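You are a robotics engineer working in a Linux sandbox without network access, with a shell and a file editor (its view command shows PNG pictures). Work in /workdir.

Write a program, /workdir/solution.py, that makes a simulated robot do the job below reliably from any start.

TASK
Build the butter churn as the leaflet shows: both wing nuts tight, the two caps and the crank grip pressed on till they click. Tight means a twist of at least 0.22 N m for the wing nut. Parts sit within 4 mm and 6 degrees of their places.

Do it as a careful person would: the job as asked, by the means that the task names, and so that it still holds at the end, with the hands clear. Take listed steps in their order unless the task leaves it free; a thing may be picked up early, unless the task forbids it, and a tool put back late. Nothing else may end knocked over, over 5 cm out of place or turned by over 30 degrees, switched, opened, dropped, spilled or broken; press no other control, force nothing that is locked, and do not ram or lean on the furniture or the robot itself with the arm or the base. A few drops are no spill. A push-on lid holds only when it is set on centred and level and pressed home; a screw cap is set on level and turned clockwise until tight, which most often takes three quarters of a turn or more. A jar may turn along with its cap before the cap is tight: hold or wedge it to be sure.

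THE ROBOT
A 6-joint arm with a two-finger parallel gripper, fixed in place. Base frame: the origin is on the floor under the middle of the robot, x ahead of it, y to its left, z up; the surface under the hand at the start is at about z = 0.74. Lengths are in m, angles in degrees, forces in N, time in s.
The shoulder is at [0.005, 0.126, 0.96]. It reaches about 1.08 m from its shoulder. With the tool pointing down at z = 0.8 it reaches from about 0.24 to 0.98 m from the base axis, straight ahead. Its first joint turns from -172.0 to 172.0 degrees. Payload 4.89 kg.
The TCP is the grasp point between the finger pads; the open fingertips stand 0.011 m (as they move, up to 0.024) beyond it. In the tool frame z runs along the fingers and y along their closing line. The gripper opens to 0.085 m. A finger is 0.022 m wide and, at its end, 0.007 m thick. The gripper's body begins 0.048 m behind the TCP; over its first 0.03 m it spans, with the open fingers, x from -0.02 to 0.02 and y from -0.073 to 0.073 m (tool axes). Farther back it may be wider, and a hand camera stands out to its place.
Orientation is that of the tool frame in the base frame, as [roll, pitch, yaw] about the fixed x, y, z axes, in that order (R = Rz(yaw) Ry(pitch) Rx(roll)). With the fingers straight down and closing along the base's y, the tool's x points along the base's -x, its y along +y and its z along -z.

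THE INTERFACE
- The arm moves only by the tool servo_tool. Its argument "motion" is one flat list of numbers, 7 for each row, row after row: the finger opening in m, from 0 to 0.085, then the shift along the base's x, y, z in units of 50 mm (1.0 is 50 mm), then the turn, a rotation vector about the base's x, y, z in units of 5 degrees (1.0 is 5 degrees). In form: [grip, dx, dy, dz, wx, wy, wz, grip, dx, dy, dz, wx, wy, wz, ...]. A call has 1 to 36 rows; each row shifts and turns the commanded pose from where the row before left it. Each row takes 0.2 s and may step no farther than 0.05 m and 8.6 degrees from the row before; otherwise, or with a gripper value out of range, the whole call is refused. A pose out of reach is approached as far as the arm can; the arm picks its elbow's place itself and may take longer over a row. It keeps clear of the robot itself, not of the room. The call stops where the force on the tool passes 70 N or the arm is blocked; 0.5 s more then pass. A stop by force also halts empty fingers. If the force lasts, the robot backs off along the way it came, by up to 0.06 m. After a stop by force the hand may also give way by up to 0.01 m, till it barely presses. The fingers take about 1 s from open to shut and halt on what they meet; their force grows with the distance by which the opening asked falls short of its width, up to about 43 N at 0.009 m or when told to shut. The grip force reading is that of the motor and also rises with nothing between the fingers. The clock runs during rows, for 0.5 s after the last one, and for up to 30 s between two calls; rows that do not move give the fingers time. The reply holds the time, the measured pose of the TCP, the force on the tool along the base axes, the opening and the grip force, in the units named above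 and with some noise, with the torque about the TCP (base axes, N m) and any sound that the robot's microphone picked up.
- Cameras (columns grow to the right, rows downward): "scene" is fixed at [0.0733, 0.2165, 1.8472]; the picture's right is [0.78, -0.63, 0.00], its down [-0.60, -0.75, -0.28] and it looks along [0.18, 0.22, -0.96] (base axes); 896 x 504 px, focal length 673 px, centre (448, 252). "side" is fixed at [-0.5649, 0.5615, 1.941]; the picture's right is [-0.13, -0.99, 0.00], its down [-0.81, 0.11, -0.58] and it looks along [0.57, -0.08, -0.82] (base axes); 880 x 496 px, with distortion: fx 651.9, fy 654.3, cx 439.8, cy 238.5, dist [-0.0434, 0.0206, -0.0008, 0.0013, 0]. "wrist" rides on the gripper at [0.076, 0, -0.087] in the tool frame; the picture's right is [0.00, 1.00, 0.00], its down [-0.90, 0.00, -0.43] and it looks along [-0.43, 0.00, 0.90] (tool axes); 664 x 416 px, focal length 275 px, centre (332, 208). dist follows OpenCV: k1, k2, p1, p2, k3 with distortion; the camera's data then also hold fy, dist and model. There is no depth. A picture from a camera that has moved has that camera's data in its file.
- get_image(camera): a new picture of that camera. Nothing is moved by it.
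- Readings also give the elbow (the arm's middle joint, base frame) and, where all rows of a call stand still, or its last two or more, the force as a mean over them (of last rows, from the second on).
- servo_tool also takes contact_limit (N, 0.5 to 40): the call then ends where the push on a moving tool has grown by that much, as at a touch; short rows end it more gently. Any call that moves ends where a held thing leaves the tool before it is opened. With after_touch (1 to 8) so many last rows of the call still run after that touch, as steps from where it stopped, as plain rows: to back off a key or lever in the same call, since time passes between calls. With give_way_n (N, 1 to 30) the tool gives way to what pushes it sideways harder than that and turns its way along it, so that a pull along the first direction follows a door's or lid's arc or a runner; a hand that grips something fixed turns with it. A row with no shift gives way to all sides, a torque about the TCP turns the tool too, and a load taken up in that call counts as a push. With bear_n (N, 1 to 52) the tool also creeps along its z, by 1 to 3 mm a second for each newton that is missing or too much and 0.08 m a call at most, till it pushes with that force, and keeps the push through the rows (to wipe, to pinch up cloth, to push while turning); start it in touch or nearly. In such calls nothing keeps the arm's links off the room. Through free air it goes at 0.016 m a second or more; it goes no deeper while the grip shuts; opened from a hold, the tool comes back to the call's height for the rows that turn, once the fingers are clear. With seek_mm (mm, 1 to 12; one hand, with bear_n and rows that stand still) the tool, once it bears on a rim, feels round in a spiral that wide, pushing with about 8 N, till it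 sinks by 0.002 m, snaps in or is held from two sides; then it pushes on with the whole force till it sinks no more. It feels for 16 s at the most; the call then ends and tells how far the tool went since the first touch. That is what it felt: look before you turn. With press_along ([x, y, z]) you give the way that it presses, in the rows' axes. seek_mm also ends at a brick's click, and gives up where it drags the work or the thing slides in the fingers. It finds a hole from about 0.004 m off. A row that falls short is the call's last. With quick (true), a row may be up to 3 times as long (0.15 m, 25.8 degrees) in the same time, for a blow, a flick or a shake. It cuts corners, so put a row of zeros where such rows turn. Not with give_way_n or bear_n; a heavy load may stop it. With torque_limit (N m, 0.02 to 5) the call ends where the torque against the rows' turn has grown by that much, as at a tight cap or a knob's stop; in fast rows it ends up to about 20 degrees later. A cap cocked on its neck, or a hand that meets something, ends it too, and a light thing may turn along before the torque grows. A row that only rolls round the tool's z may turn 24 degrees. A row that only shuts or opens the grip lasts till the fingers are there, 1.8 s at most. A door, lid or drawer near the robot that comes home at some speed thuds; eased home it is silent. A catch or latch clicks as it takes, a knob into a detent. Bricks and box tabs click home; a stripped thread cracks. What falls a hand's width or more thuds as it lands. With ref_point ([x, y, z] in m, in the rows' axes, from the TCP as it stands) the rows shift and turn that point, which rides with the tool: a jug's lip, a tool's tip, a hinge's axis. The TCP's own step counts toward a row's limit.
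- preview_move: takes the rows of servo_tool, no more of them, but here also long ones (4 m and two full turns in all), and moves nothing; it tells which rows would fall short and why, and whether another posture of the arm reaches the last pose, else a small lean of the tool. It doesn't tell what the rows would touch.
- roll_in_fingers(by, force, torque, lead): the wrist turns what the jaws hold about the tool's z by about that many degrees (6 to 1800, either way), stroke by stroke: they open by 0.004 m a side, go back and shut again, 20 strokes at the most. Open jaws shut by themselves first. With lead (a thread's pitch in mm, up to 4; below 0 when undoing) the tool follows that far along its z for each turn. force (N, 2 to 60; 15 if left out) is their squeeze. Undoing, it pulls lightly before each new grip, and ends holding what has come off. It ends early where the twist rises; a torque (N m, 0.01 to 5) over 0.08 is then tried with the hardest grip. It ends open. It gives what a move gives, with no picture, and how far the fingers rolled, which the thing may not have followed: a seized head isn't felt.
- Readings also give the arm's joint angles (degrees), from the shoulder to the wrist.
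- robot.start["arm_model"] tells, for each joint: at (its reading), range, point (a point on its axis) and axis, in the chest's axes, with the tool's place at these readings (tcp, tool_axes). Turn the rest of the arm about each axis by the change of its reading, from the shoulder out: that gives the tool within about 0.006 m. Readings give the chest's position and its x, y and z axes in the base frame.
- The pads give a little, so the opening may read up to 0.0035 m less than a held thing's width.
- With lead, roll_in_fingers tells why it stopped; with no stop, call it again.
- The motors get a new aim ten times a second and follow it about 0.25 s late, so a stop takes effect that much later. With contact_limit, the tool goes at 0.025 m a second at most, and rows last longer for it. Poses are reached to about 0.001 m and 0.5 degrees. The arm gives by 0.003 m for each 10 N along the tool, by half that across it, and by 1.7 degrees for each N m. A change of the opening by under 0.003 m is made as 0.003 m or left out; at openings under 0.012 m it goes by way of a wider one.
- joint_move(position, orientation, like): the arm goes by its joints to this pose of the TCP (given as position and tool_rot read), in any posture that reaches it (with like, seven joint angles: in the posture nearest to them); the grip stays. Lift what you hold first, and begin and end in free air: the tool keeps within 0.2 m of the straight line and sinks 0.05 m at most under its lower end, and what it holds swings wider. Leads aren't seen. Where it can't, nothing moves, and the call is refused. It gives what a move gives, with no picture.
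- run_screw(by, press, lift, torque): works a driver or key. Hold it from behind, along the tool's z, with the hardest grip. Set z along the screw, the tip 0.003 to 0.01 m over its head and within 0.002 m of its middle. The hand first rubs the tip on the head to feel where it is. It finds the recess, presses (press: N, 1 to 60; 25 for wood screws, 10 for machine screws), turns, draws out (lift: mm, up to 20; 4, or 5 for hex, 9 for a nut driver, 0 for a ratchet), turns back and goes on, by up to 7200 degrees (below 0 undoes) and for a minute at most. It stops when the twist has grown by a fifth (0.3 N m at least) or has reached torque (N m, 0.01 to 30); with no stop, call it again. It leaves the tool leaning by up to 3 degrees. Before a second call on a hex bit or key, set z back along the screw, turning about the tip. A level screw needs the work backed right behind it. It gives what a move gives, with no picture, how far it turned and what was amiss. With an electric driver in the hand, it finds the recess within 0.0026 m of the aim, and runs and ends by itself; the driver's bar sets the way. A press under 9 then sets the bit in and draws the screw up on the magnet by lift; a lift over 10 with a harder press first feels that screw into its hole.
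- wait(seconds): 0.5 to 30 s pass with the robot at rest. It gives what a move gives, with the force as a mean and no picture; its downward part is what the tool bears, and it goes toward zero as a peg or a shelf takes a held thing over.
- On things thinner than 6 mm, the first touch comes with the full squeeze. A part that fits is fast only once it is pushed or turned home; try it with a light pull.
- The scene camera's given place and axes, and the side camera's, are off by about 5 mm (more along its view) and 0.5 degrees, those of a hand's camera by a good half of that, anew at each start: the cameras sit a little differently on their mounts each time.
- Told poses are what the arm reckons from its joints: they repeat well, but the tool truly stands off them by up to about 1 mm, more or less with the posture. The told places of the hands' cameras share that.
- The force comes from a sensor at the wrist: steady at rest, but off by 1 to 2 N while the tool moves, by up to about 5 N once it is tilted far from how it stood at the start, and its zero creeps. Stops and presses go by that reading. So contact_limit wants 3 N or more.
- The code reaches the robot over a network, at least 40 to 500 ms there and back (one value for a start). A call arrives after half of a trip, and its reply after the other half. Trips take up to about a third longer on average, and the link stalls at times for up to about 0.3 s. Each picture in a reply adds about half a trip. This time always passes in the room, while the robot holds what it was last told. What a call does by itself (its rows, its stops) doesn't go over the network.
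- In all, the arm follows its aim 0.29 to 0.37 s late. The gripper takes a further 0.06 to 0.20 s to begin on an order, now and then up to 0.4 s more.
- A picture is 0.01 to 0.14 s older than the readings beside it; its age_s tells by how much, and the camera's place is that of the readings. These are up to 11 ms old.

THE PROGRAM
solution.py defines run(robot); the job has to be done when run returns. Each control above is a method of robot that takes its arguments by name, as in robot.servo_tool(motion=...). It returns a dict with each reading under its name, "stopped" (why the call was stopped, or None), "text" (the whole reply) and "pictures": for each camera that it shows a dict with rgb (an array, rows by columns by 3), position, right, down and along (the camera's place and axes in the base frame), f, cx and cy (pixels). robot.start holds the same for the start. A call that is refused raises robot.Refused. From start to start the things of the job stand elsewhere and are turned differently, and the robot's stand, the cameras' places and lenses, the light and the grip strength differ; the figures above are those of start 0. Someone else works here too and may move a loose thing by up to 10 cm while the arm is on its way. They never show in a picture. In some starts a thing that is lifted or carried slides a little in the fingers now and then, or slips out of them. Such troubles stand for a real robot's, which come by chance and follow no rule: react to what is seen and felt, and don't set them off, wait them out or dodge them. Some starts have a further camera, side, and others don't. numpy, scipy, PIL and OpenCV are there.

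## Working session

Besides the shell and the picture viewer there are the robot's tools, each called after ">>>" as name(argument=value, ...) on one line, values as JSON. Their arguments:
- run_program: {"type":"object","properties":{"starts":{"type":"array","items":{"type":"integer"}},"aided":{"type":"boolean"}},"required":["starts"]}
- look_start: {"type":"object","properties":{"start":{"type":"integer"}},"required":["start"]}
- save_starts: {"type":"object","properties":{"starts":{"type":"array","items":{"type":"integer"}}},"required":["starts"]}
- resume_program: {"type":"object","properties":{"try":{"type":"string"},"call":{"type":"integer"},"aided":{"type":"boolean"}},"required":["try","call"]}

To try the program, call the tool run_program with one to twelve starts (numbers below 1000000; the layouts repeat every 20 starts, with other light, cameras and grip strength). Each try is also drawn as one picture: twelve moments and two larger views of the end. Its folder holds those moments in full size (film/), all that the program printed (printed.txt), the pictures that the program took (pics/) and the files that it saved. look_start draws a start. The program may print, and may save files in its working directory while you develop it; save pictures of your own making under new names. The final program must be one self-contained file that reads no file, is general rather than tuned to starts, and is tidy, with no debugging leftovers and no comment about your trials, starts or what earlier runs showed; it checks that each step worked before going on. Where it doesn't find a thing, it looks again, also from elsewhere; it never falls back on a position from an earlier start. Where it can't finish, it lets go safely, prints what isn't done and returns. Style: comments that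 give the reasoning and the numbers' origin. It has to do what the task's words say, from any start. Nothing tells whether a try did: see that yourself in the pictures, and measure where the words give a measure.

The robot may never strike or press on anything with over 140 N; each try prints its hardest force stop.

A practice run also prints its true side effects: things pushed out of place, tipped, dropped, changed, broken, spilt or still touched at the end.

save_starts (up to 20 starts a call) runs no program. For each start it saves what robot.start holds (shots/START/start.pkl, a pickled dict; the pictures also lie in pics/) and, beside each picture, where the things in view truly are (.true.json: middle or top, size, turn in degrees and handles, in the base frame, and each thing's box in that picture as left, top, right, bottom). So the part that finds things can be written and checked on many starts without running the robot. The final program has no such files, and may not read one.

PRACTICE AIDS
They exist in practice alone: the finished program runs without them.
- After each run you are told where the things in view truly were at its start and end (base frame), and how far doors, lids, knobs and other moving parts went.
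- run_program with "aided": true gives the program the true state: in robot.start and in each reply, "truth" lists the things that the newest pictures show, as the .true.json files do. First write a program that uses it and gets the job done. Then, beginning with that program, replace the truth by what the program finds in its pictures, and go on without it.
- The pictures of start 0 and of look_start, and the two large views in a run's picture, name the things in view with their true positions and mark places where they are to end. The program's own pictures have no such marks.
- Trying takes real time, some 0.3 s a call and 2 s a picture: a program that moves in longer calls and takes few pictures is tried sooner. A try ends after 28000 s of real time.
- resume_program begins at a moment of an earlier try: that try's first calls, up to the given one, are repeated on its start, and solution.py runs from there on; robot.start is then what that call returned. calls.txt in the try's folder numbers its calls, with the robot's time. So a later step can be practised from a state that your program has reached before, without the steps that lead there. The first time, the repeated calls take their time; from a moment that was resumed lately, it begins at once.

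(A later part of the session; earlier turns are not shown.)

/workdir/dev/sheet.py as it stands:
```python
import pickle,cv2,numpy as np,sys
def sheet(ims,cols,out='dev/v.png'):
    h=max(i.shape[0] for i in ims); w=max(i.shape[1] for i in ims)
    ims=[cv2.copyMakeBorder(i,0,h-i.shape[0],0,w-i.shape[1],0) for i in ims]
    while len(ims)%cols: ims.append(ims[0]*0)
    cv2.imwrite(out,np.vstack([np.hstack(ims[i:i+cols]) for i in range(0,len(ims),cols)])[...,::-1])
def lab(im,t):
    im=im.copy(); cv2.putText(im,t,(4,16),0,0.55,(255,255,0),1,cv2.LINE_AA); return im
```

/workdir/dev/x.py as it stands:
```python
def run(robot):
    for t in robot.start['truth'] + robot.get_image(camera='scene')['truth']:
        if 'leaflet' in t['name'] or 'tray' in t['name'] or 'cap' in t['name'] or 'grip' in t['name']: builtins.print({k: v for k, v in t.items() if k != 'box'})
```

```bash
cd /workdir && ls && cat dev/dry.py && cat dev/lib.py && cat dev/build.sh && wc -l src/*
```

```text
__pycache__
dev
pics
runs
shots
solution.py
src
start0
"""Dry run of the job's logic on a stub robot (no physics; fits always succeed). dry.py [fault ...]"""
from lib import *
import random
S=pickle.load(open('/workdir/runs/022_start2/state_0.pkl','rb')); V,_,mount=pickle.load(open('/workdir/runs/022_start2/views.pkl','rb'))
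SH={s.name:s for s in [STAND,*KIT]}
random.seed(int(sys.argv[1]) if len(sys.argv)>1 else 0); P=float(sys.argv[2]) if len(sys.argv)>2 else 0
class R:
    class Refused(Exception): pass
    def __init__(s): s.T=S['arm']['pose']@TOOL; s.w=.085; s.n=0; s.rolled=0; s.start=s.reply(); s.start['pictures']={'scene':{'position':[0,0,1.8],'along':[.4,.4,-.9]}}
    def reply(s,text='',stopped=None,tz=0):
        return dict(position=s.T[:3,3]/1000,tool_rot=Rotation.from_matrix(s.T[:3,:3]).as_euler('xyz',degrees=True),gripper_width=s.w,ft_force=[0,0,0],ft_torque=[0,0,tz],stopped=stopped,text=text)
    def servo_tool(s,motion,**k):
        s.n+=1; m=np.reshape(motion,(-1,7)); assert 1<=len(m)<=36
        for r in m:
            roll=norm(r[1:4])<.02 and norm(r[4:6])<.05
            assert 0<=r[0]<=.085 and norm(r[1:4])<=1.0001 and norm(r[4:])*5<=(24 if roll else 8.6),r
            s.T=frame(s.T[:3,3]+r[1:4]*50,r[4:]*5)@at(*-s.T[:3,3])@s.T; s.w=r[0]
        if k.get('torque_limit')==.15:
            s.rolled+=1
            if s.rolled%11==0: return s.reply('torque grew','torque grew',.2)
        if k.get('bear_n')==24: return s.reply('heard: snap')
        if random.random()<P/8: return s.reply('x','the held thing left the tool')
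        return s.reply(tz=.4)
    def get_image(s,camera):
        p=dict(V[20][0]); c=s.T@inv(TOOL)@MOUNT; p['right'],p['down'],p['along']=c[:3,:3].T; return {'pictures':{'wrist':p}}
_fit=fit
def fit(shape,pose,views,spread,others=(),pivot=None,reaches=None):
    if random.random()<.05: _fit(shape,pose,views,spread,others,pivot,(2,))
    assert len(spread)==6
    return pose,(0.1 if random.random()<P/2 else .8)
_scan=scan
def scan(shape,view,base,centre,half,count):
    if half<30: _scan(shape,view,base,centre,half,count)
    return [at(*centre,base)]
def colour_match(*a): return 1
_tt=true_turn
def true_turn(s,p,v): _tt(s,p,v); return p
Job.holding=lambda self,step:self.held is not None and random.random()>P/3
def take_stock(self):
    for n,p,b in S['things']: self.things.append(Thing(SH[n],p)); self.things[-1].built=b
Job.take_stock=take_stock
r=R(); t=time.time(); run(r); print(r.n,'moves',round(time.time()-t),'s')
import sys,glob,pickle,time,json; sys.path.insert(0,'/workdir/dev')
for _f in sorted(glob.glob('/workdir/src/[0-9]_*.py')): exec(compile(open(_f).read(),_f,'exec'))
from sheet import sheet,lab
from tab import truth
np.set_printoptions(precision=2,suppress=True,linewidth=170)
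def handpose(c,r):
    T=np.eye(4); T[:3,:3]=Rotation.from_matrix(np.array([c['right'],c['down'],c['along']]).T@MOUNT[:3,:3].T).as_matrix(); T[:3,3]=np.array(r['position'])*1000; return T
def survey(s):
    pics=pickle.load(open(f'/workdir/runs/010_start{s}/pics.pkl','rb'))[0]
    vs=[View(c,handpose(c,r),MOUNT,85) for c,r,_ in pics]
    m=calibrate(vs)
    return [View(c,handpose(c,r),m,85) for c,r,_ in pics]
def crop(v,items,size=300,pad=8,gamma=.7,text=''):
    """items: list of (shape,pose,others)"""
    uv=[v.project(visible_edges(sh,p,v,o)[0]) for sh,p,o in items]
    a=np.vstack(uv) if sum(map(len,uv)) else np.array([[0,0],[663,415.]])
    lo=np.clip(a.min(0)-pad,0,[640,400]).astype(int); hi=np.clip(a.max(0)+pad,lo+10,[664,416]).astype(int); s=size/max(hi-lo)
    im=cv2.resize((255*(np.clip(v.image[lo[1]:hi[1],lo[0]:hi[0]],0,255)/255)**gamma).astype(np.uint8),None,fx=s,fy=s,interpolation=cv2.INTER_CUBIC)
    for k,u in enumerate(uv):
        for q in (u-lo+.5)*s-.5: cv2.circle(im,(int(q[0]*16),int(q[1]*16)),10,[(0,255,255),(255,0,255),(255,255,0)][k%3],-1,cv2.LINE_AA,4)
    return lab(im,text)
KIND={'churn stand':STAND,'rubber seat':SEAT,'churn pot':POT,'square shaft':SHAFT,'wooden dasher':DASHER,'wooden spacer':SPACER,'splash lid':LID,'churn bridge':BRIDGE,'flanged bush':BUSH,'small gear':GEAR,'thrust washer':WASHER,'crank wheel':WHEEL,'wing nut':NUT,'shaft cap':SHAFT_CAP}
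def true_poses(s):
    out=[]
    for t in truth(s%20):
        sh=KIND[t['name']]; T=at(t['centre'][0]*1000,t['centre'][1]*1000,t['foot_top_z'][0]*1000,t['yaw'])
        if sh is BRIDGE: T=T@at(0,25.3)
        if sh is WHEEL: out+=[(AXLE_CAP,T@at(-30.6,119.3),0),(GRIP,T@at(27.4,119.4),0)]
        out.append((sh,T,t['tilt']))
    return out
#!/bin/sh
# build.sh [x.py]: solution.py from src/, with the dev hooks and a driver appended when one is named
cd /workdir; if [ -n "$1" ]; then cat src/[0-9]_*.py dev/debug.py "$1" > solution.py; else cat src/[0-9]_*.py > solution.py; fi; python3 -m py_compile solution.py
   68 src/1_geometry.py
  163 src/2_shapes.py
  265 src/3_vision.py
  145 src/4_arm.py
  172 src/5_bench.py
  438 src/6_job.py
 1251 total
```

```bash
cd /workdir && cat src/6_job.py
```

```text
# --------------------------------------------------------------------------------------------- job

def at_headings(headings):
    return [(0, 0, heading) for heading in headings]


def by_wall(radius):
    """Holds with one finger inside a ring's wall and one outside."""
    return [(*radius * towards(heading - 90), heading) for heading in range(0, 360, 15)]


ANY_WAY = at_headings(range(0, 360, 15))
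ON_FLATS = at_headings(np.arange(22.5, 360, 45))   # hubs feel eight-sided, and turn if taken off their flats


class Step:
    """One part's way from the tray to its seat.

    seat:    the part it ends on, and where its origin then is in that part's frame
    peg:     likewise for what its underside meets first on the way down
    width:   what the pads close on
    tips:    the fingertips' height above the part's underside
    holds:   where the hand may take it: (x, y, heading) in the part's frame
    heading: the hand's best heading at the seat, in the stand's frame (90 is away from the robot)
    play:    how well it has to be lined up with its peg
    rest:    how far above its seat it stops until it is pressed or screwed home
    """

    def __init__(self, shape, seat, peg, width, tips, holds=ANY_WAY, heading=90, play=0.35, rest=0.0):
        self.shape, self.seat, self.peg, self.width, self.tips = shape, seat, peg, width, tips
        self.holds, self.heading, self.play, self.rest = holds, heading, play, rest


SHAFT_TIP = (SHAFT, (0, 0, 173))
AXLE_TIP = (BRIDGE, (0, AXLE_Y, 50))
RING_TOP = (STAND, (0, 0, 36))
# The leaflet's order. Headings 5 and 35 take the hand past the posts; 160 leaves the wrist room to turn a nut.
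STEPS = [
    Step(SEAT, (STAND, (0, 0, 24)), RING_TOP, 15, 1.5, by_wall(42.9), heading=5, play=0.8),
    Step(POT, (STAND, (0, 0, 29)), RING_TOP, 4, 75, by_wall(56.5), heading=35, play=0.6),
    Step(SHAFT, (POT, (0, 0, 3.5)), (POT, (0, 0, 17.3)), 8, 128, at_headings((45, 135, 225, 315)), heading=45),
    Step(DASHER, (POT, (0, 0, 25)), SHAFT_TIP, 23, 13, ON_FLATS),
    Step(SPACER, (POT, (0, 0, 45)), SHAFT_TIP, 22, 10),
    Step(DASHER, (POT, (0, 0, 65)), SHAFT_TIP, 23, 13, ON_FLATS),
    Step(LID, (POT, (0, 0, 99)), SHAFT_TIP, 28.5, 12),
    Step(BRIDGE, (STAND, (0, 0, 156)), (STAND, (0, 0, 206)), 32, 2,   # the shaft is the first it meets
         [(x, 0, heading) for x in (-30, 30) for heading in (0, 180)]),
    Step(WASHER, (BRIDGE, (0, AXLE_Y, 12)), AXLE_TIP, 26, 0.8),
    Step(BUSH, (BRIDGE, (0, 0, 4)), SHAFT_TIP, 23, 7.5, rest=7),
    *(Step(NUT, (STAND, (x, 0, 168)), (STAND, (x, 0, 179.5)), 17, 3, at_headings((-22.5, 157.5)), heading=160, rest=7.2)
      for x in (POST_X, -POST_X)),
    Step(GEAR, (BRIDGE, (0, 0, 16)), SHAFT_TIP, 19, 13.5, ON_FLATS),
    Step(WHEEL, (BRIDGE, (0, AXLE_Y, 16)), AXLE_TIP, 26, 13.5, ON_FLATS),
    Step(AXLE_CAP, (BRIDGE, (0, AXLE_Y, 40)), AXLE_TIP, 22, 3, rest=0.8),
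    Step(SHAFT_CAP, (SHAFT, (0, 0, 163.5)), SHAFT_TIP, 17, 3, rest=0.8),
    Step(GRIP, (WHEEL, (0, CRANK_Y, 12)), (WHEEL, (0, CRANK_Y, 34.3)), 19, 17, rest=0.8),
]
CLICKING = (AXLE_CAP, SHAFT_CAP, GRIP)
TIGHT = 0.36       # N m: the 0.22 asked for, with room for the thread's own drag (0.03) and the sensor's noise
SEEN = 0.35        # share of a part's edges; it gets 0.45 to 0.9 where it is, and under 0.3 where it isn't


def hand_points(opening):
    """Points all over the hand, its camera behind and the box on its front, in the hand frame."""
    blocks = [*hand_blocks(opening), *np.array([[(-105, -20, 60), (-20, 20, 70)], [(-40, -40, 80), (40, 40, 85)],
                                                [(30, -22, 76), (58, 22, 80)]])]
    return np.vstack([np.stack(np.meshgrid(*(np.linspace(a, b, int((b - a) / 7) + 2) for a, b in zip(low, high))),
                               -1).reshape(-1, 3) for low, high in blocks])


class Job(Bench):
    """Takes the parts one by one and builds them in."""

    def __init__(self, robot):
        super().__init__(robot)
        self.taken_from = None       # where the part in the fingers stood
        self.blocked_headings = []   # at which the fingers met something on their way to the present part

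    # ---- where things belong

    def built(self, shape):
        return next(thing for thing in self.things if thing.shape is shape and thing.built)

    def spot_on(self, where):
        """The level pose, turned like the stand, at a point given in a built part's frame."""
        shape, point = where
        return at(*apply(self.built(shape).pose, point), yaw_of(self.built(STAND).pose))

    def seat(self, step):
        """The part's pose on its seat. The wheel is turned so that a gap meets the gear's tooth."""
        seat = self.spot_on(step.seat)
        if step.shape is WHEEL:
            off = wrap(yaw_of(self.built(GEAR).pose) - yaw_of(seat), PITCH[GEAR])
            return seat @ at(yaw=-off * PITCH[WHEEL] / PITCH[GEAR])
        return seat

    def seated_hand(self, step, in_hand):
        """The hand's pose with the part on its seat, in the turn that suits the hand best."""
        seat = self.seat(step)
        period = 5 if step.shape is NUT else step.shape.period or 5
        hands = [seat @ at(yaw=turn) @ inv(in_hand) for turn in np.arange(0, 360, period)]
        return min(hands, key=lambda hand: abs(wrap(yaw_of(hand) - yaw_of(seat) - step.heading)))

    # ---- looking

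    def overlook(self, point, heading, radius=0.0, aside=0.0):
        """A picture from as straight above `point` as shows all within `radius` of it."""
        distance = max(130.0, 2 * radius)
        # The picture's edge is 11 degrees behind the vertical.
        back = max(radius + 8 - 0.19 * distance, 0)
        hand = at(*point, heading) @ at(-MOUNT[0, 3] - back, aside, distance - MOUNT[2, 3])
        hand[2, 3] = max(hand[2, 3], self.safe_height(hand, at(*point)))
        self.travel(within_reach(hand))
        return self.arm.look()

    def measure(self, thing, views, spread, starts=(), **options):
        """Fits a thing anew, and keeps the result if the views do show it. Returns whether they do."""
        pose, share = best_fit(thing.shape, [thing.pose, *starts], views, spread, self.others(thing), **options)
        if share > SEEN:
            thing.pose = pose
        return share > SEEN

    def holding(self, step):
        return self.held is not None and abs(self.arm.width - step.width) < 3.5

    def check_hold(self, step, view):
        """Measures the part in the fingers. Returns how far it has slid since it was last measured."""
        if not self.holding(step):
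            raise Trouble("it is not in the fingers")
        shape, pads = step.shape, view.hand @ at(z=-18)
        # The pads fix its place across the closing line; along them it can slide and swing.
        pose, share = best_fit(shape, [view.hand @ self.in_hand], [view], (0.5, 0.3, 0.5, 0.7, 0.7, 2), pivot=pads)
        slid = [pads @ frame((x, 0, z), (0, swing, 0)) @ at(z=18) @ self.in_hand
                for x, z, swing in ((0, 0, 0), (0, -4, 0), (0, -9, 0), (3, -2, 0), (-3, -2, 0), (0, 0, 8), (0, 0, -8))]
        other, other_share = best_fit(shape, with_turns(shape, slid), [view], (2, 0.3, 2, 1, 4, 3), pivot=pads,
                                      reaches=(8, 5, 3, 2, 2))
        if other_share > share + 0.08:
            pose, share = other, other_share
        if share < SEEN:
            return 0.0
        before, self.in_hand = self.in_hand, inv(view.hand) @ pose
        return norm((self.in_hand - before)[:3, 3])

    def find_stand_again(self):
        """Looks for the stand from above; what is built on it has gone with it."""
        stand, things = self.built(STAND), self.things
        self.things = [thing for thing in things if not thing.built]
        try:
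            found = self.search(STAND, stand.pose[:3, 3])[0].pose
        finally:
            self.things = things
        turn = wrap(yaw_of(found) - yaw_of(stand.pose), STAND.period)
        shift = at(*found[:2, 3], stand.pose[2, 3], yaw_of(stand.pose) + turn) @ inv(stand.pose)
        for thing in things:
            if thing.built:
                thing.pose = shift @ thing.pose

    # ---- picking up

    def room(self, hand, opening, things):
        """How far the hand stays from these things."""
        points = apply(hand, hand_points(opening))
        return min(thing.shape.clearance(apply(inv(thing.pose), points)).min() for thing in things)

    def choose_hold(self, step, thing):
        """The hand's pose in the part's frame: clear of the neighbours, camera towards the robot if it can be."""
        options = []
        for x, y, turn in step.holds:
            hold = at(x, y, step.tips + finger_length(step.width), turn)
            hand, seated = thing.pose @ hold, self.seated_hand(step, inv(hold))
            if max(abs(wrist_roll(hand)), abs(wrist_roll(seated))) > 160 or norm(within_reach(hand) - hand) > 0.1:
                continue
            room = self.room(hand, step.width + 16, self.others(thing))
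            own = self.room(hand, step.width + 16, [thing])
            tried = sum(abs(wrap(yaw_of(hand) - heading, 180)) < 30 for heading in self.blocked_headings)
            # In degrees of heading: a mm too close to a neighbour weighs 30, a mm of reach 0.5.
            cost = (abs(wrap(yaw_of(hand) - bearing(hand[:2, 3])))
                    + abs(wrap(yaw_of(seated) - yaw_of(self.built(STAND).pose) - step.heading))
                    + 30 * max(10 - room, 0) + 100 * max(1 - own, 0) + 0.5 * norm(hand[:2, 3]) + 200 * tried)
            options.append((cost, len(options), hold))
        if not options:
            raise Trouble("it lies out of reach")
        return min(options)[2]

    def find(self, step):
        """The next loose part for this step, and a picture from just above it."""
        shape, around = step.shape, self.built(STAND).pose[:3, 3]
        thing = next((thing for thing in self.things if thing.shape is shape and not thing.built), None)
        for _ in range(5):
            thing = thing or self.search(shape, around)[0]
            before, lean = thing.pose, 0.5 * (shape is BRIDGE)
            heading = yaw_of(before @ self.choose_hold(step, thing))
            view = self.overlook(apply(before, [0, 0, shape.height]), heading, shape.radius)
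            starts = with_turns(shape, [before, *scan(shape, view, before[2, 3], before[:2, 3], 15, count=1)])
            if not self.measure(thing, [view], (2, 2, 0.3, lean, lean, 3), starts):
                print(f"The {shape.name} is no longer where it was.")
                self.things.remove(thing)
                thing, around = None, before[:3, 3]
            elif norm((thing.pose - before)[:3, 3]) < 8:   # else the picture is a slanted one, and is taken anew
                if shape in PITCH:
                    thing.pose = true_turn(shape, thing.pose, view)
                return thing, view
        raise Trouble("it can't be made out from close by")

    def pick(self, step):
        arm, shape = self.arm, step.shape
        thing, top_view = self.find(step)
        hold = self.choose_hold(step, thing)
        above = at(z=shape.height - step.tips + 6)
        arm.opening = step.width + 16
        self.travel(thing.pose @ above @ hold)
        view = arm.look()
        # The new picture has to show it on its own, for it may have been moved since the first.
        lean = 2 * (shape is BRIDGE)
        spread = (2, 2, 2 * (shape is not SHAFT), lean, lean, 3 * (shape.period != ROUND))
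        if fit(shape, thing.pose, [view], spread, self.others(thing))[1] < SEEN - 0.05:
            raise Trouble("it has moved")
        thing.pose, _ = fit(shape, thing.pose, [top_view, view], spread, self.others(thing), reaches=(4, 3, 2, 2))
        arm.settle(thing.pose @ above @ hold, (0, 0, -20), 0.6)
        if arm.feel(thing.pose @ hold, 6) > 2:
            self.blocked_headings.append(yaw_of(arm.pose))
            raise Trouble("the fingers met something on their way down")
        arm.set_opening(step.width - 10)   # 9 short of its width gives the full squeeze
        self.held, self.in_hand, self.taken_from = thing, inv(arm.pose) @ thing.pose, thing.pose
        self.in_hand[1, 3] = inv(hold)[1, 3]   # the pads have centred it
        if not self.holding(step):
            raise Trouble("the fingers have missed it")
        arm.lift(25, pace=10)
        self.check_hold(step, arm.look())

    # ---- building in

    def hover(self, step):
        """The hand's pose with the part 7 above its peg, and its square hole turned like the shaft."""
        peg = self.spot_on(step.peg)
        off = wrap(yaw_of(self.built(SHAFT).pose) - yaw_of(peg), 90) if step.shape in (DASHER, GEAR) else 0
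        return peg @ at(z=7, yaw=off) @ inv(self.spot_on(step.seat)) @ self.seated_hand(step, self.in_hand)

    def line_up(self, step):
        arm, host = self.arm, self.built(step.peg[0])
        # The shaft stands loose in its socket: its foot stays, but it leans and turns.
        spread = np.array((0.3, 0.3, 0, 1.5, 1.5, 3) if host.shape is SHAFT else (1, 1, 0.2, 0, 0, 0.3 + (host.shape is WHEEL)))
        free = host.shape is SHAFT and not any(thing.shape is LID and thing.built for thing in self.things)
        for attempt in range(2):
            peg, heading = self.spot_on(step.peg)[:3, 3], yaw_of(self.seated_hand(step, self.in_hand))
            # A slanted view shows a free shaft's lean; and the bridge would hide the stand from straight above.
            views = [self.overlook(peg, heading, aside=aside) for aside in ((40, 0) if free else (45 * (step.shape is BRIDGE),))]
            self.check_hold(step, views[-1])
            if self.measure(host, views, spread, leans(host.pose, views[-1]) if free else ()) or attempt:
                break
            self.find_stand_again()
        for _ in range(3):
            self.travel(self.hover(step))
            view = arm.look()
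            if self.check_hold(step, view) < 1.5:
                break
        # Part and peg in one picture: what is wrong with the camera is now wrong with both alike.
        host.pose, _ = fit(host.shape, host.pose, [view], spread / 4, self.others(host), reaches=(3, 2, 2))
        arm.settle(self.hover(step), self.in_hand[:3, 3], step.play)

    def lower(self, step):
        """Feels the part down onto its seat, or as far as the hand can follow it."""
        arm = self.arm
        goal = at(z=step.rest) @ self.seated_hand(step, self.in_hand)
        if step.peg is SHAFT_TIP:   # the shaft's tip must stay 4 below the palm; the part slides down the rest
            goal[2, 3] = max(goal[2, 3], self.spot_on(SHAFT_TIP)[2, 3] - 44)
        if step.shape is SEAT:      # the outer finger can't follow into the stand's ring
            goal[2, 3] = self.spot_on(RING_TOP)[2, 3] + finger_length(step.width) + 0.7
        if step.rest:               # it has to be felt to touch, so that it stands firmly
            goal[2, 3] -= 1.5
        # Straight down for the first 20 of the peg; only then over to the seat's own place and turn.
        down, over = (goal - arm.aim)[2, 3], (goal - arm.aim)[:2, 3]
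        if down > -33:
            ways = [at(z=down)]
        elif norm(over) < 2.5:
            ways = [at(z=-27)]
        else:   # a leaning shaft is stood upright by its round tip, before the square meets the hole
            ways = [at(z=-13), at(*over, -14), at(*over, -27)]
        for target in [way @ arm.aim for way in ways] + ([goal] if down <= -33 else []):
            for sway in (1.0, 2.0, None):
                if arm.feel(target, 5) < (3.5 if step.rest else 2):
                    break
                if sway is None or not self.holding(step):
                    raise Trouble("it won't go onto its seat")
                self.coax(step, sway)

    def coax(self, step, sway):
        """Bears on a part that has caught with about 5 N (1.7 deep), and circles and twists it by `sway`."""
        middle = at(*apply(self.arm.aim, self.in_hand[:3, 3]))
        twist = 3.5 * sway * (step.shape in PITCH)
        ways = [at(*sway * towards(angle), -1.7, twist * np.sin(np.radians(2 * angle))) for angle in range(0, 360, 30)]
        self.arm.run([middle @ way @ inv(middle) @ self.arm.aim for way in ways + [at(z=-1.7)] * 2])

    def screw_on(self, step):
        """Starts the nut on its thread (1.25 a turn), then spins it down and tightens it.

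        A firm grip would drag the stand about by the arm's small errors. So, once the nut has taken,
        the fingers stand 2 a side clear of its hub and drive the wings like a fork.
        """
        arm, seat = self.arm, self.seat(step)
        arm.run([at(z=-1) @ arm.aim] * 2)
        start = wrist_roll(arm.aim)
        arm.roll(110, 8, self.in_hand[:3, 3], sink=(110 - start) / 360 * 1.25, torque_limit=TIGHT)
        nut = self.let_go(step, 46)   # clear of the wings
        fork = at(*apply(arm.aim, self.in_hand[:3, 3])[:2], seat[2, 3] + 2.5 + finger_length(21), yaw_of(arm.aim))
        arm.move(fork)
        turned = 110 - start
        for _ in range(24):
            if wrist_roll(arm.aim) > 50:
                arm.opening = 46
                arm.roll(wrist_roll(arm.aim) - 190, 21)   # half a turn, and 10 degrees so as not to shut on the wings
                turned -= 10
            arm.opening, start = 21, wrist_roll(arm.aim)
            # It seats after about 2100 degrees; the twist then grows by 0.014 N m a degree.
            arm.roll(110, 21 if turned < 1500 else 10, torque_limit=0.15)
            turned += wrist_roll(arm.aim) - start
            if "torque grew" in arm.text and self.tighten():
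                break
        else:
            arm.set_opening(46)
            raise Trouble("it doesn't get tight")
        nut.pose = at(*seat[:3, 3], yaw_of(arm.pose) + 35)   # the wings trail the fork by that
        arm.set_opening(46)
        return nut

    def tighten(self):
        """Turns on in steps of 4 degrees. Returns whether the twist, read at rest, got to TIGHT."""
        while wrist_roll(self.arm.aim) < 155:
            self.arm.run([self.arm.aim @ at(yaw=-4)] * 3)
            if self.arm.torque[2] > TIGHT:
                return True
        return False

    def let_go(self, step, opening):
        """Opens the hand; the part now counts as built in."""
        thing, seat = self.held, self.seat(step)
        thing.pose = at(*seat[:3, 3], yaw_of(self.arm.pose @ self.in_hand))
        thing.built, self.held = True, None
        self.arm.set_opening(opening)
        return thing

    def press_home(self, step, clicks):
        """Presses on the part with the fingertips; in the grip it would slide at about 20 N.

        A cap or the grip is pressed no harder than it takes to bring the count of clicks to `clicks`.
        The bush, which is silent, gets the full push, with the fingers astride the shaft's flats.
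        """
        arm, bush = self.arm, step.shape is BUSH
        arm.opening = 12.5 if bush else 2
        home = self.spot_on(step.seat) @ at(z=step.shape.height + finger_length(arm.opening), yaw=45 if bush else 90)
        arm.run([arm.aim])
        self.travel(at(z=step.rest + 6) @ home)
        arm.feel(at(z=step.rest - 1.5) @ home, 4)
        for force in (30, 50, 50) if bush else (10, 17, 24, 31, 38, 45, 52, 52):
            if arm.clicks >= clicks and not bush:
                break
            arm.run([arm.aim] * 5, bear_n=force)
        proud = (arm.pose - home)[2, 3]
        arm.run([arm.aim] * 4, bear_n=1)
        # As the load leaves the fingers the robot may stop, taking it for a lost part; a plain run shrugs that off.
        arm.run([at(z=height) @ arm.aim for height in (6, 12, 12)])
        self.rise()
        return proud < 2 and (bush or arm.clicks >= clicks)

    def confirm(self, step, thing):
        """Whether two pictures show the part on its seat, within the 4 mm and 6 degrees allowed."""
        shape, views = step.shape, [self.arm.look()]
        views.append(self.overlook(apply(thing.pose, [0, 0, shape.height]), yaw_of(self.arm.aim), shape.radius))
        seat = at(*self.seat(step)[:3, 3], yaw_of(thing.pose))
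        # The dark gap round the rubber seat makes it look larger, and so higher, than it is.
        spread = (1, 1, 0.1, 0.3, 0.3, 0) if shape is SEAT else (1, 1, 0.5, 0.7, 0.7, 3)
        starts = leans(seat, views[1]) if shape is SHAFT else [seat, at(z=8) @ seat, at(z=16) @ seat]
        pose, share = best_fit(shape, starts[:1] if shape is SEAT else starts, views, spread, self.others(thing))
        if share < SEEN or norm((pose - seat)[:3, 3]) > 3.5 or tilt_of(pose) > 5:
            return False
        thing.pose = pose if shape is SHAFT else at(*pose[:2, 3], seat[2, 3], yaw_of(pose))
        return shape is not WHEEL or abs(wrap(yaw_of(true_turn(shape, pose, views[1])) - yaw_of(self.seat(step)))) < 5

    def attempt(self, step):
        if not self.held:
            self.pick(step)
        self.line_up(step)
        clicks = self.arm.clicks + 1
        self.lower(step)
        thing = self.screw_on(step) if step.shape is NUT else self.let_go(step, step.width + 10)
        self.rise()
        if step.rest and step.shape is not NUT and not self.press_home(step, clicks):
            print(f"The {step.shape.name} was not felt to go home.")
        if step.shape not in CLICKING and not self.confirm(step, thing):
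            print(f"The {step.shape.name} is not seen on its seat.")

    def recover(self, step):
        """After a trouble: lets the hand go free, and forgets a hold that it no longer has."""
        arm = self.arm
        arm.run([arm.aim] * 2)
        if self.held and not self.holding(step):
            self.held.pose, self.held = self.taken_from, None
            arm.set_opening(step.width + 16)
        arm.aim = arm.pose
        self.rise()

    def carry_out(self, step):
        self.blocked_headings = []
        for attempts_left in range(4, -1, -1):
            try:
                return self.attempt(step)
            except Trouble as trouble:
                print(f"The {step.shape.name}: {trouble}.")
                self.recover(step)
                if not attempts_left:
                    raise

    def withdraw(self):
        """Puts back what the hand still holds, and takes the hand clear."""
        arm = self.arm
        if self.held:
            back = self.taken_from @ inv(self.in_hand)
            self.travel(at(z=25) @ back)
            arm.feel(back, 5)
            self.held.pose, self.held = self.taken_from, None
            arm.set_opening(arm.width + 12)
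        arm.lift(max(SURVEY_HEIGHT - arm.aim[2, 3], 0))


def run(robot):
    job, left = Job(robot), list(STEPS)
    try:
        job.take_stock()
        while left:
            job.carry_out(left[0])
            left.pop(0)
        print("The churn is built.")
    except Trouble as trouble:
        print(f"Given up: {trouble}. Not built in: {', '.join(step.shape.name for step in left)}.")
    try:
        job.withdraw()
    except Trouble as trouble:
        print(f"The hand could not be taken clear: {trouble}.")
```

```bash
cd /workdir && cat src/4_arm.py src/5_bench.py
```

```text
# --------------------------------------------------------------------------------------------- arm

def shoulder_angle(point):
    """The first joint's angle with the TCP above `point`: its axis is at x = 60, the wrist 134 beside the arm."""
    offset = np.asarray(point)[:2] - [60, 0]
    return bearing(offset) - np.degrees(np.arcsin(min(134 / norm(offset), 1)))


def wrist_roll(hand):
    """The last joint's angle; it stops at about 170 either way."""
    return wrap(shoulder_angle(hand[:3, 3]) - yaw_of(hand))


def within_reach(hand):
    """The pose, drawn in or pushed out to where the arm reaches with the fingers down.

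    Upper arm and forearm span 817 from the shoulder at z = 960 to a wrist 242 above and 100 behind the TCP.
    Close by, the wrist would meet the robot's body; preview_move gave those limits.
    """
    place, height = hand[:2, 3], hand[2, 3]
    place = place * max(np.interp(height, [800, 900, 1020, 1110], [310, 355, 420, 435]) / norm(place), 1)
    farthest = np.hypot(np.sqrt(812 ** 2 - (height + 242 - 960) ** 2) + 100, 134)
    place = [60, 0] + (place - [60, 0]) * min(farthest / norm(place - [60, 0]), 1)
    return at(*place - hand[:2, 3]) @ hand


def path(start, goal, pace, ease=False):
    """Poses on the straight way to `goal`, at most `pace` and 8 degrees apart, rolling the way the wrist can."""
    swing = (shoulder_angle(goal[:3, 3]) - shoulder_angle(start[:3, 3])) - (wrist_roll(goal) - wrist_roll(start))
    leans = [turn_of(inv(level(pose)) @ pose) for pose in (start, goal)]
    count = max(norm((goal - start)[:3, 3]) / pace, (abs(swing) + norm(leans[1] - leans[0])) / 8)
    shares = np.linspace(0, 1, int(count * (1.6 if ease else 1)) + 2)[1:]
    if ease:
        shares = (1 - np.cos(np.pi * shares)) / 2
    return [at(*(start + share * (goal - start))[:3, 3], yaw_of(start) + share * swing)
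            @ frame(turn=leans[0] + share * (leans[1] - leans[0])) for share in shares]


class Arm:
    """Moves the hand and keeps its latest readings."""

    def __init__(self, robot):
        self.robot, self.mount, self.opening = robot, MOUNT, OPEN
        self.clicks = 0   # push fits heard to snap on, less those heard to pop off
        self.read(robot.start)
        self.aim = self.pose   # rows add to the commanded pose, which the readings miss by up to 0.6

    def read(self, reply):
        tool = frame(1000 * np.array(reply["position"]))
        tool[:3, :3] = Rotation.from_euler("xyz", reply["tool_rot"], degrees=True).as_matrix()
        self.pose = tool @ inv(TOOL)
        self.width = 1000 * reply["gripper_width"]
        self.force, self.torque = np.array(reply["ft_force"]), np.array(reply["ft_torque"])
        self.stopped, self.text = reply["stopped"], reply["text"]
        heard = " ".join(line for line in self.text.splitlines() if line.startswith("heard"))
        self.clicks += heard.count("snap") - heard.count("pop")

    def run(self, poses, **limits):
        """Sends one row for each pose. Returns whether the robot cut the call short."""
        for first in range(0, len(poses), 36):
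            rows, aims = [], [self.aim]
            for pose in poses[first:first + 36]:
                # The robot rounds a row to 0.1; rounding here keeps the sum of the rows known.
                shift, turn = (pose - aims[-1])[:3, 3].round(1), turn_of(pose @ inv(aims[-1])).round(1)
                rows += [self.opening / 1000, *shift / 50, *turn / 5]
                aims.append(frame(aims[-1][:3, 3] + shift, turn) @ at(*-aims[-1][:3, 3]) @ aims[-1])
            try:
                self.read(self.robot.servo_tool(motion=[float(value) for value in rows], **limits))
            except self.robot.Refused as refusal:
                raise Trouble(f"the robot refused a move ({refusal})") from refusal
            self.aim = self.pose if self.stopped or "bear_n" in limits else aims[-1]
            if self.stopped:
                if "on the row's line" in self.text:   # after a touch, the command keeps its sideways miss
                    nearest = min(aims, key=lambda aim: norm((aim - self.pose)[:3, 3]))
                    self.aim = at(z=(self.pose - nearest)[2, 3]) @ nearest
                return True
        return False

    def move(self, *goals, pace=45):
        """Goes through free air by way of `goals`, and rests at the last so that the readings are steady."""
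        for _ in range(2):   # a second time if the reckoned aim proves wrong, as it may after a push
            poses = [self.aim]
            for goal in goals:
                poses += path(poses[-1], goal, pace, ease=True) + [goal]
            if self.run([within_reach(pose) for pose in poses[1:] + [goal]]):
                raise Trouble(f"a move was cut short ({self.stopped})")
            miss = norm((self.pose - goal)[:3, 3])
            if miss < 2:
                return
            self.aim, goals = self.pose, [goal]
            if "out of reach" in self.text:   # as near as it gets: good enough for a look, and a touch is felt anyway
                return
        if miss > 4:
            raise Trouble("the arm fell short of its aim")

    def feel(self, goal, limit):
        """Goes towards `goal` until the push has grown by `limit`. Returns how far short of it the hand stopped.

        A fingertip that meets something rigid strikes with about 4 N for each mm a second. So the hand
        goes at 15 mm a second, and at 6 over the last 4 mm, where it expects to touch.
        """
        way = (goal - self.aim)[:3, 3]
        near = at(*-way * min(4 / (norm(way) + 1e-9), 1)) @ goal
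        self.run(path(self.aim, near, 3) + path(near, goal, 1.2), contact_limit=limit)
        return (self.pose - goal)[2, 3]

    def lift(self, height, pace=45):
        self.move(within_reach(at(z=height) @ self.aim), pace=pace)

    def roll(self, goal, pace, about=(0, 0, 0), sink=0.0, **limits):
        """Rolls about the vertical through `about` (hand frame) until the last joint is at `goal`.

        A rising joint angle is clockwise from above. The first row stands still, and so lasts until
        the fingers are at their opening.
        """
        turn, axis = wrist_roll(self.aim) - goal, at(*apply(self.aim, about))
        return self.run([axis @ at(z=-sink * share, yaw=turn * share) @ inv(axis) @ self.aim
                         for share in np.linspace(0, 1, int(abs(turn) / pace) + 2)], **limits)

    def set_opening(self, opening):
        self.opening = float(np.clip(opening, 0, OPEN))
        self.run([self.aim] * 3)

    def settle(self, goal, point, tolerance):
        """Brings `point` (hand frame) to within `tolerance` of where `goal` has it, in x and y.

        The arm ends each move up to 0.6 off its aim and ignores smaller corrections, but the readings
        show the miss, and it differs with each approach. So the hand steps aside and comes back.
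        """
        self.move(goal)
        for turn in range(0, 12 * 137, 137):
            if norm((apply(self.pose, point) - apply(goal, point))[:2]) < tolerance * (1 + turn / 1500):
                break
            # A miss that keeps its direction is an error in the reckoned aim; a quarter of each is put down to that.
            self.aim = at(*(self.pose - self.aim)[:3, 3] / 4) @ self.aim
            self.run([at(*3 * towards(turn), 1) @ goal, goal, goal, goal])

    def look(self):
        picture = self.robot.get_image(camera="wrist")["pictures"]["wrist"]
        hand = self.pose.copy()
        # The picture's axes tell the hand's turn more finely than the readings' tenths of a degree.
        axes = np.transpose([picture["right"], picture["down"], picture["along"]])
        hand[:3, :3] = Rotation.from_matrix(axes @ MOUNT[:3, :3].T).as_matrix()
        return View(picture, hand, self.mount, self.width)

# ------------------------------------------------------------------------------------------- bench

TABLE = 740.0
SURVEY_HEIGHT = 1025.0   # of the TCP: the open fingertips pass 9 over the leaflet, the tallest thing on the table
KIT = [POT, LID, SEAT, BRIDGE, WHEEL, DASHER, DASHER, GEAR, WASHER, BUSH, GRIP, SPACER, AXLE_CAP, SHAFT_CAP,
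       NUT, NUT, SHAFT]
PITCH = {WHEEL: 12, GEAR: 30, DASHER: 60}   # turns by which a part's teeth or blades repeat


class Thing:
    """A part on the bench and where it was last seen."""

    def __init__(self, shape, pose):
        self.shape, self.pose, self.built = shape, pose, False

    def covers(self, pose):
        return self.shape.clearance(apply(inv(self.pose), [[*pose[:2, 3], self.pose[2, 3]]]))[0] < 0 \
            or norm((pose - self.pose)[:2, 3]) < min(self.shape.radius, 50)


def identify(shape, pose, views, others):
    """Fits the shape near `pose` to the nearest views. Returns the pose and a score from 0 to 1."""
    middle = apply(pose, [0, 0, shape.height / 2])
    views = sorted((view for view in views if view.shows(view.project(middle))),
                   key=lambda view: norm(view.eye[:2] - middle[:2]))[:4]
    if len(views) < 2:   # only from two places can a thing be told from its picture on the leaflet
        return pose, 0.0
    lean = 6 if shape is BRIDGE else 0   # long enough to lie across a tray's rim
    rise = 0 if shape is SHAFT else 5    # its upright edges tell nothing of its height
    pose, share = fit(shape, pose, views, (3, 3, rise, lean, lean, 5 if shape.period else 0), others,
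                      reaches=(8, 6, 4, 3, 2, 2) if shape.radius > 45 else (4, 3, 2, 2))
    return pose, share * np.sqrt(colour_match(shape, pose, views))


def best_fit(shape, starts, views, spread, others=(), **options):
    """Like fit, from several starting poses. The first start wins unless another is clearly better."""
    spread = np.array(spread) * [1, 1, 1, 1, 1, shape.period != ROUND]
    fits = [fit(shape, pose, views, spread, others, **options) for pose in starts]
    return max(fits, key=lambda result: result[1] + 0.02 * (result is fits[0]))


def with_turns(shape, poses):
    """The poses, each also turned either way: a fit bridges only a third of a tooth, or about 8 degrees."""
    third = min(PITCH.get(shape, 45), 45) / 3
    turns = (0, -third, third) if 0 < shape.period and shape.radius < 45 else (0,)
    return [pose @ at(yaw=turn) for pose in poses for turn in turns]


def true_turn(shape, pose, view):
    """Of the turns in which its teeth or blades look alike, the one whose pin or square hole a view from above shows."""
    twins = [pose @ at(yaw=turn) for turn in range(0, shape.period, PITCH[shape])]
    if shape is WHEEL:   # the steel pin mirrors the red wheel, but for its top
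        top = np.c_[circle(2, 0, CRANK_Y), np.full(72, shape.height)]
        colours = np.array([sample(view.image, view.project(apply(twin, top))).mean(0) for twin in twins])
        return twins[np.argmin(colours[:, 0] / colours.sum(1))]
    hole = Shape("hole", 90, Slab(shape.height, shape.height, diamond(8.1)))
    return max(twins, key=lambda twin: fit(hole, twin, [view], (0.3, 0.3, 0.5, 0, 0, 0.5), reaches=(2, 2))[1])


def leans(pose, view):
    """Poses that the shaft may have: it stands loose in its socket, with its tip up to 14 off either way."""
    upright = level(pose)
    tips = scan(Shape("tip", 90, *SHAFT.slabs[2:]), view, upright[2, 3], upright[:2, 3], 14, count=8)
    turns = [np.degrees(np.cross([0, 0, 1], (tip - upright)[:3, 3])) / SHAFT.height for tip in tips]
    return [frame(upright[:3, 3], turn) @ at(yaw=yaw_of(upright)) for turn in [(0, 0, 0), *turns]]


class Bench:
    """Knows where things are, and moves the hand between them."""

    def __init__(self, robot):
        self.arm = Arm(robot)
        self.things = []
        self.held, self.in_hand = None, None

    def others(self, thing=None):
        """What may be in the way of `thing`, the part in the fingers included."""
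        if self.held:
            self.held.pose = self.arm.pose @ self.in_hand
        return [other for other in self.things if other is not thing]

    def safe_height(self, start, end):
        """The lowest TCP height at which the hand and its load pass over everything between two places."""
        hang, girth = finger_length(self.arm.width), 60.0
        if self.held:
            hang = max(hang, -self.in_hand[2, 3]) + self.held.shape.radius * np.sin(np.radians(tilt_of(self.in_hand)))
            girth = max(girth, norm(self.in_hand[:2, 3]) + self.held.shape.radius)
        way, height = np.linspace(start[:2, 3], end[:2, 3], 40), TABLE + 30 + hang
        for thing in self.others(self.held):
            gap = norm(way - thing.pose[:2, 3], axis=1).min() - thing.shape.radius
            top = thing.pose[2, 3] + thing.shape.height + 15
            # The camera stands out to 110 from the fingers, but no lower than 50 above the TCP.
            height = max(height, top + hang if gap < girth + 10 else top - 50 if gap < 120 else 0)
        return height

    def travel(self, goal):
        """Up, across and down to `goal`; where the hand dips in between things, it feels its way."""
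        start = self.arm.aim
        height = max(self.safe_height(start, goal), start[2, 3], goal[2, 3])
        corners = [within_reach(at(z=height - pose[2, 3]) @ pose) for pose in (start, goal) if pose[2, 3] < height - 1]
        dip = max(self.safe_height(goal, goal) - 12 - goal[2, 3], 0)
        self.arm.move(*corners, at(z=dip) @ goal)
        if dip and self.arm.run(path(self.arm.aim, goal, 4) + [goal], contact_limit=8):
            raise Trouble("the hand met something on its way down")

    def rise(self):
        """Straight up until the hand and its load are above all that stands there."""
        self.arm.lift(max(self.safe_height(self.arm.aim, self.arm.aim) - self.arm.aim[2, 3], 0), pace=20)

    def survey(self, places, heading):
        """Pictures from high above these places."""
        views, height = [], SURVEY_HEIGHT
        if self.held:
            height -= self.in_hand[2, 3]
        else:
            self.arm.opening = OPEN
        for place in places:
            self.travel(within_reach(at(*place[:2], height, heading)))
            views.append(self.arm.look())
        return views

    def spot(self, shape, views, searched):
        """Looks for a loose part of this shape, not yet known, in the `searched` ones of the views."""
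        base = TABLE if shape is STAND else TABLE + (10 if shape in (SEAT, WASHER, BRIDGE) else 4)   # on sticks, on a tray
        tried, best, best_score = [], None, 0.42   # true parts score 0.5 to 0.9, look-alikes under 0.4
        for view in searched:
            for pose in scan(shape, view, base, view.hand[:2, 3], 230, count=4):
                if any(thing.covers(pose) for thing in self.things) or any(norm(pose - old) < 2 for old in tried):
                    continue
                tried.append(pose)
                pose, score = identify(shape, pose, views, self.things)
                if score > best_score and TABLE - 4 < pose[2, 3] < TABLE + 35:
                    best, best_score = pose, score
        if best is None:
            return None
        self.things.append(Thing(shape, best))
        return self.things[-1]

    def search(self, shape, around):
        """Looks for a part from above `around`, then from ever farther off."""
        views = []
        for distance, count in ((40, 2), (200, 6), (400, 12)):
            for angle in bearing(around) + 90 + np.arange(count) * 360 / count:
                place = around[:2] + distance * towards(angle)
                views += self.survey([place], bearing(place))
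                thing = len(views) > 1 and self.spot(shape, views, views[-2:])
                if thing:
                    return thing, views
        raise Trouble("it is nowhere to be seen" if shape is not STAND else "the stand is nowhere to be seen")

    def take_stock(self):
        """Finds the stand and the parts beside it, and calibrates the camera on the way."""
        # The scene camera was put up to watch the work, so the search begins where it points.
        scene = self.arm.robot.start["pictures"]["scene"]
        eye, along = 1000 * np.array(scene["position"]), np.array(scene["along"])
        self.arm.lift(max(SURVEY_HEIGHT - self.arm.pose[2, 3], 0))
        stand, views = self.search(STAND, eye + along * (TABLE - eye[2]) / along[2])
        # The stand looks the same from both sides; its y axis is taken to point away from the robot.
        if abs(wrap(yaw_of(stand.pose) + 90 - bearing(stand.pose[:2, 3]))) > 90:
            stand.pose = stand.pose @ at(yaw=180)
        stand.built = True
        # One view covers about 400 x 300; these overlap, so that all within an arm's length is seen twice.
        places = [(side * x, y, 0) for side in (-1, 1) for x, y in ((210, -130), (380, -90), (380, 130), (210, 110))[::-side]]
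        sides = self.survey(apply(stand.pose, places), yaw_of(stand.pose) + 90)
        views += sides
        self.arm.mount = calibrate(views)
        for view in views:
            view.mount = self.arm.mount
        stand.pose, _ = identify(STAND, stand.pose, views, ())
        for shape in KIT:
            self.spot(shape, views, sides)
```

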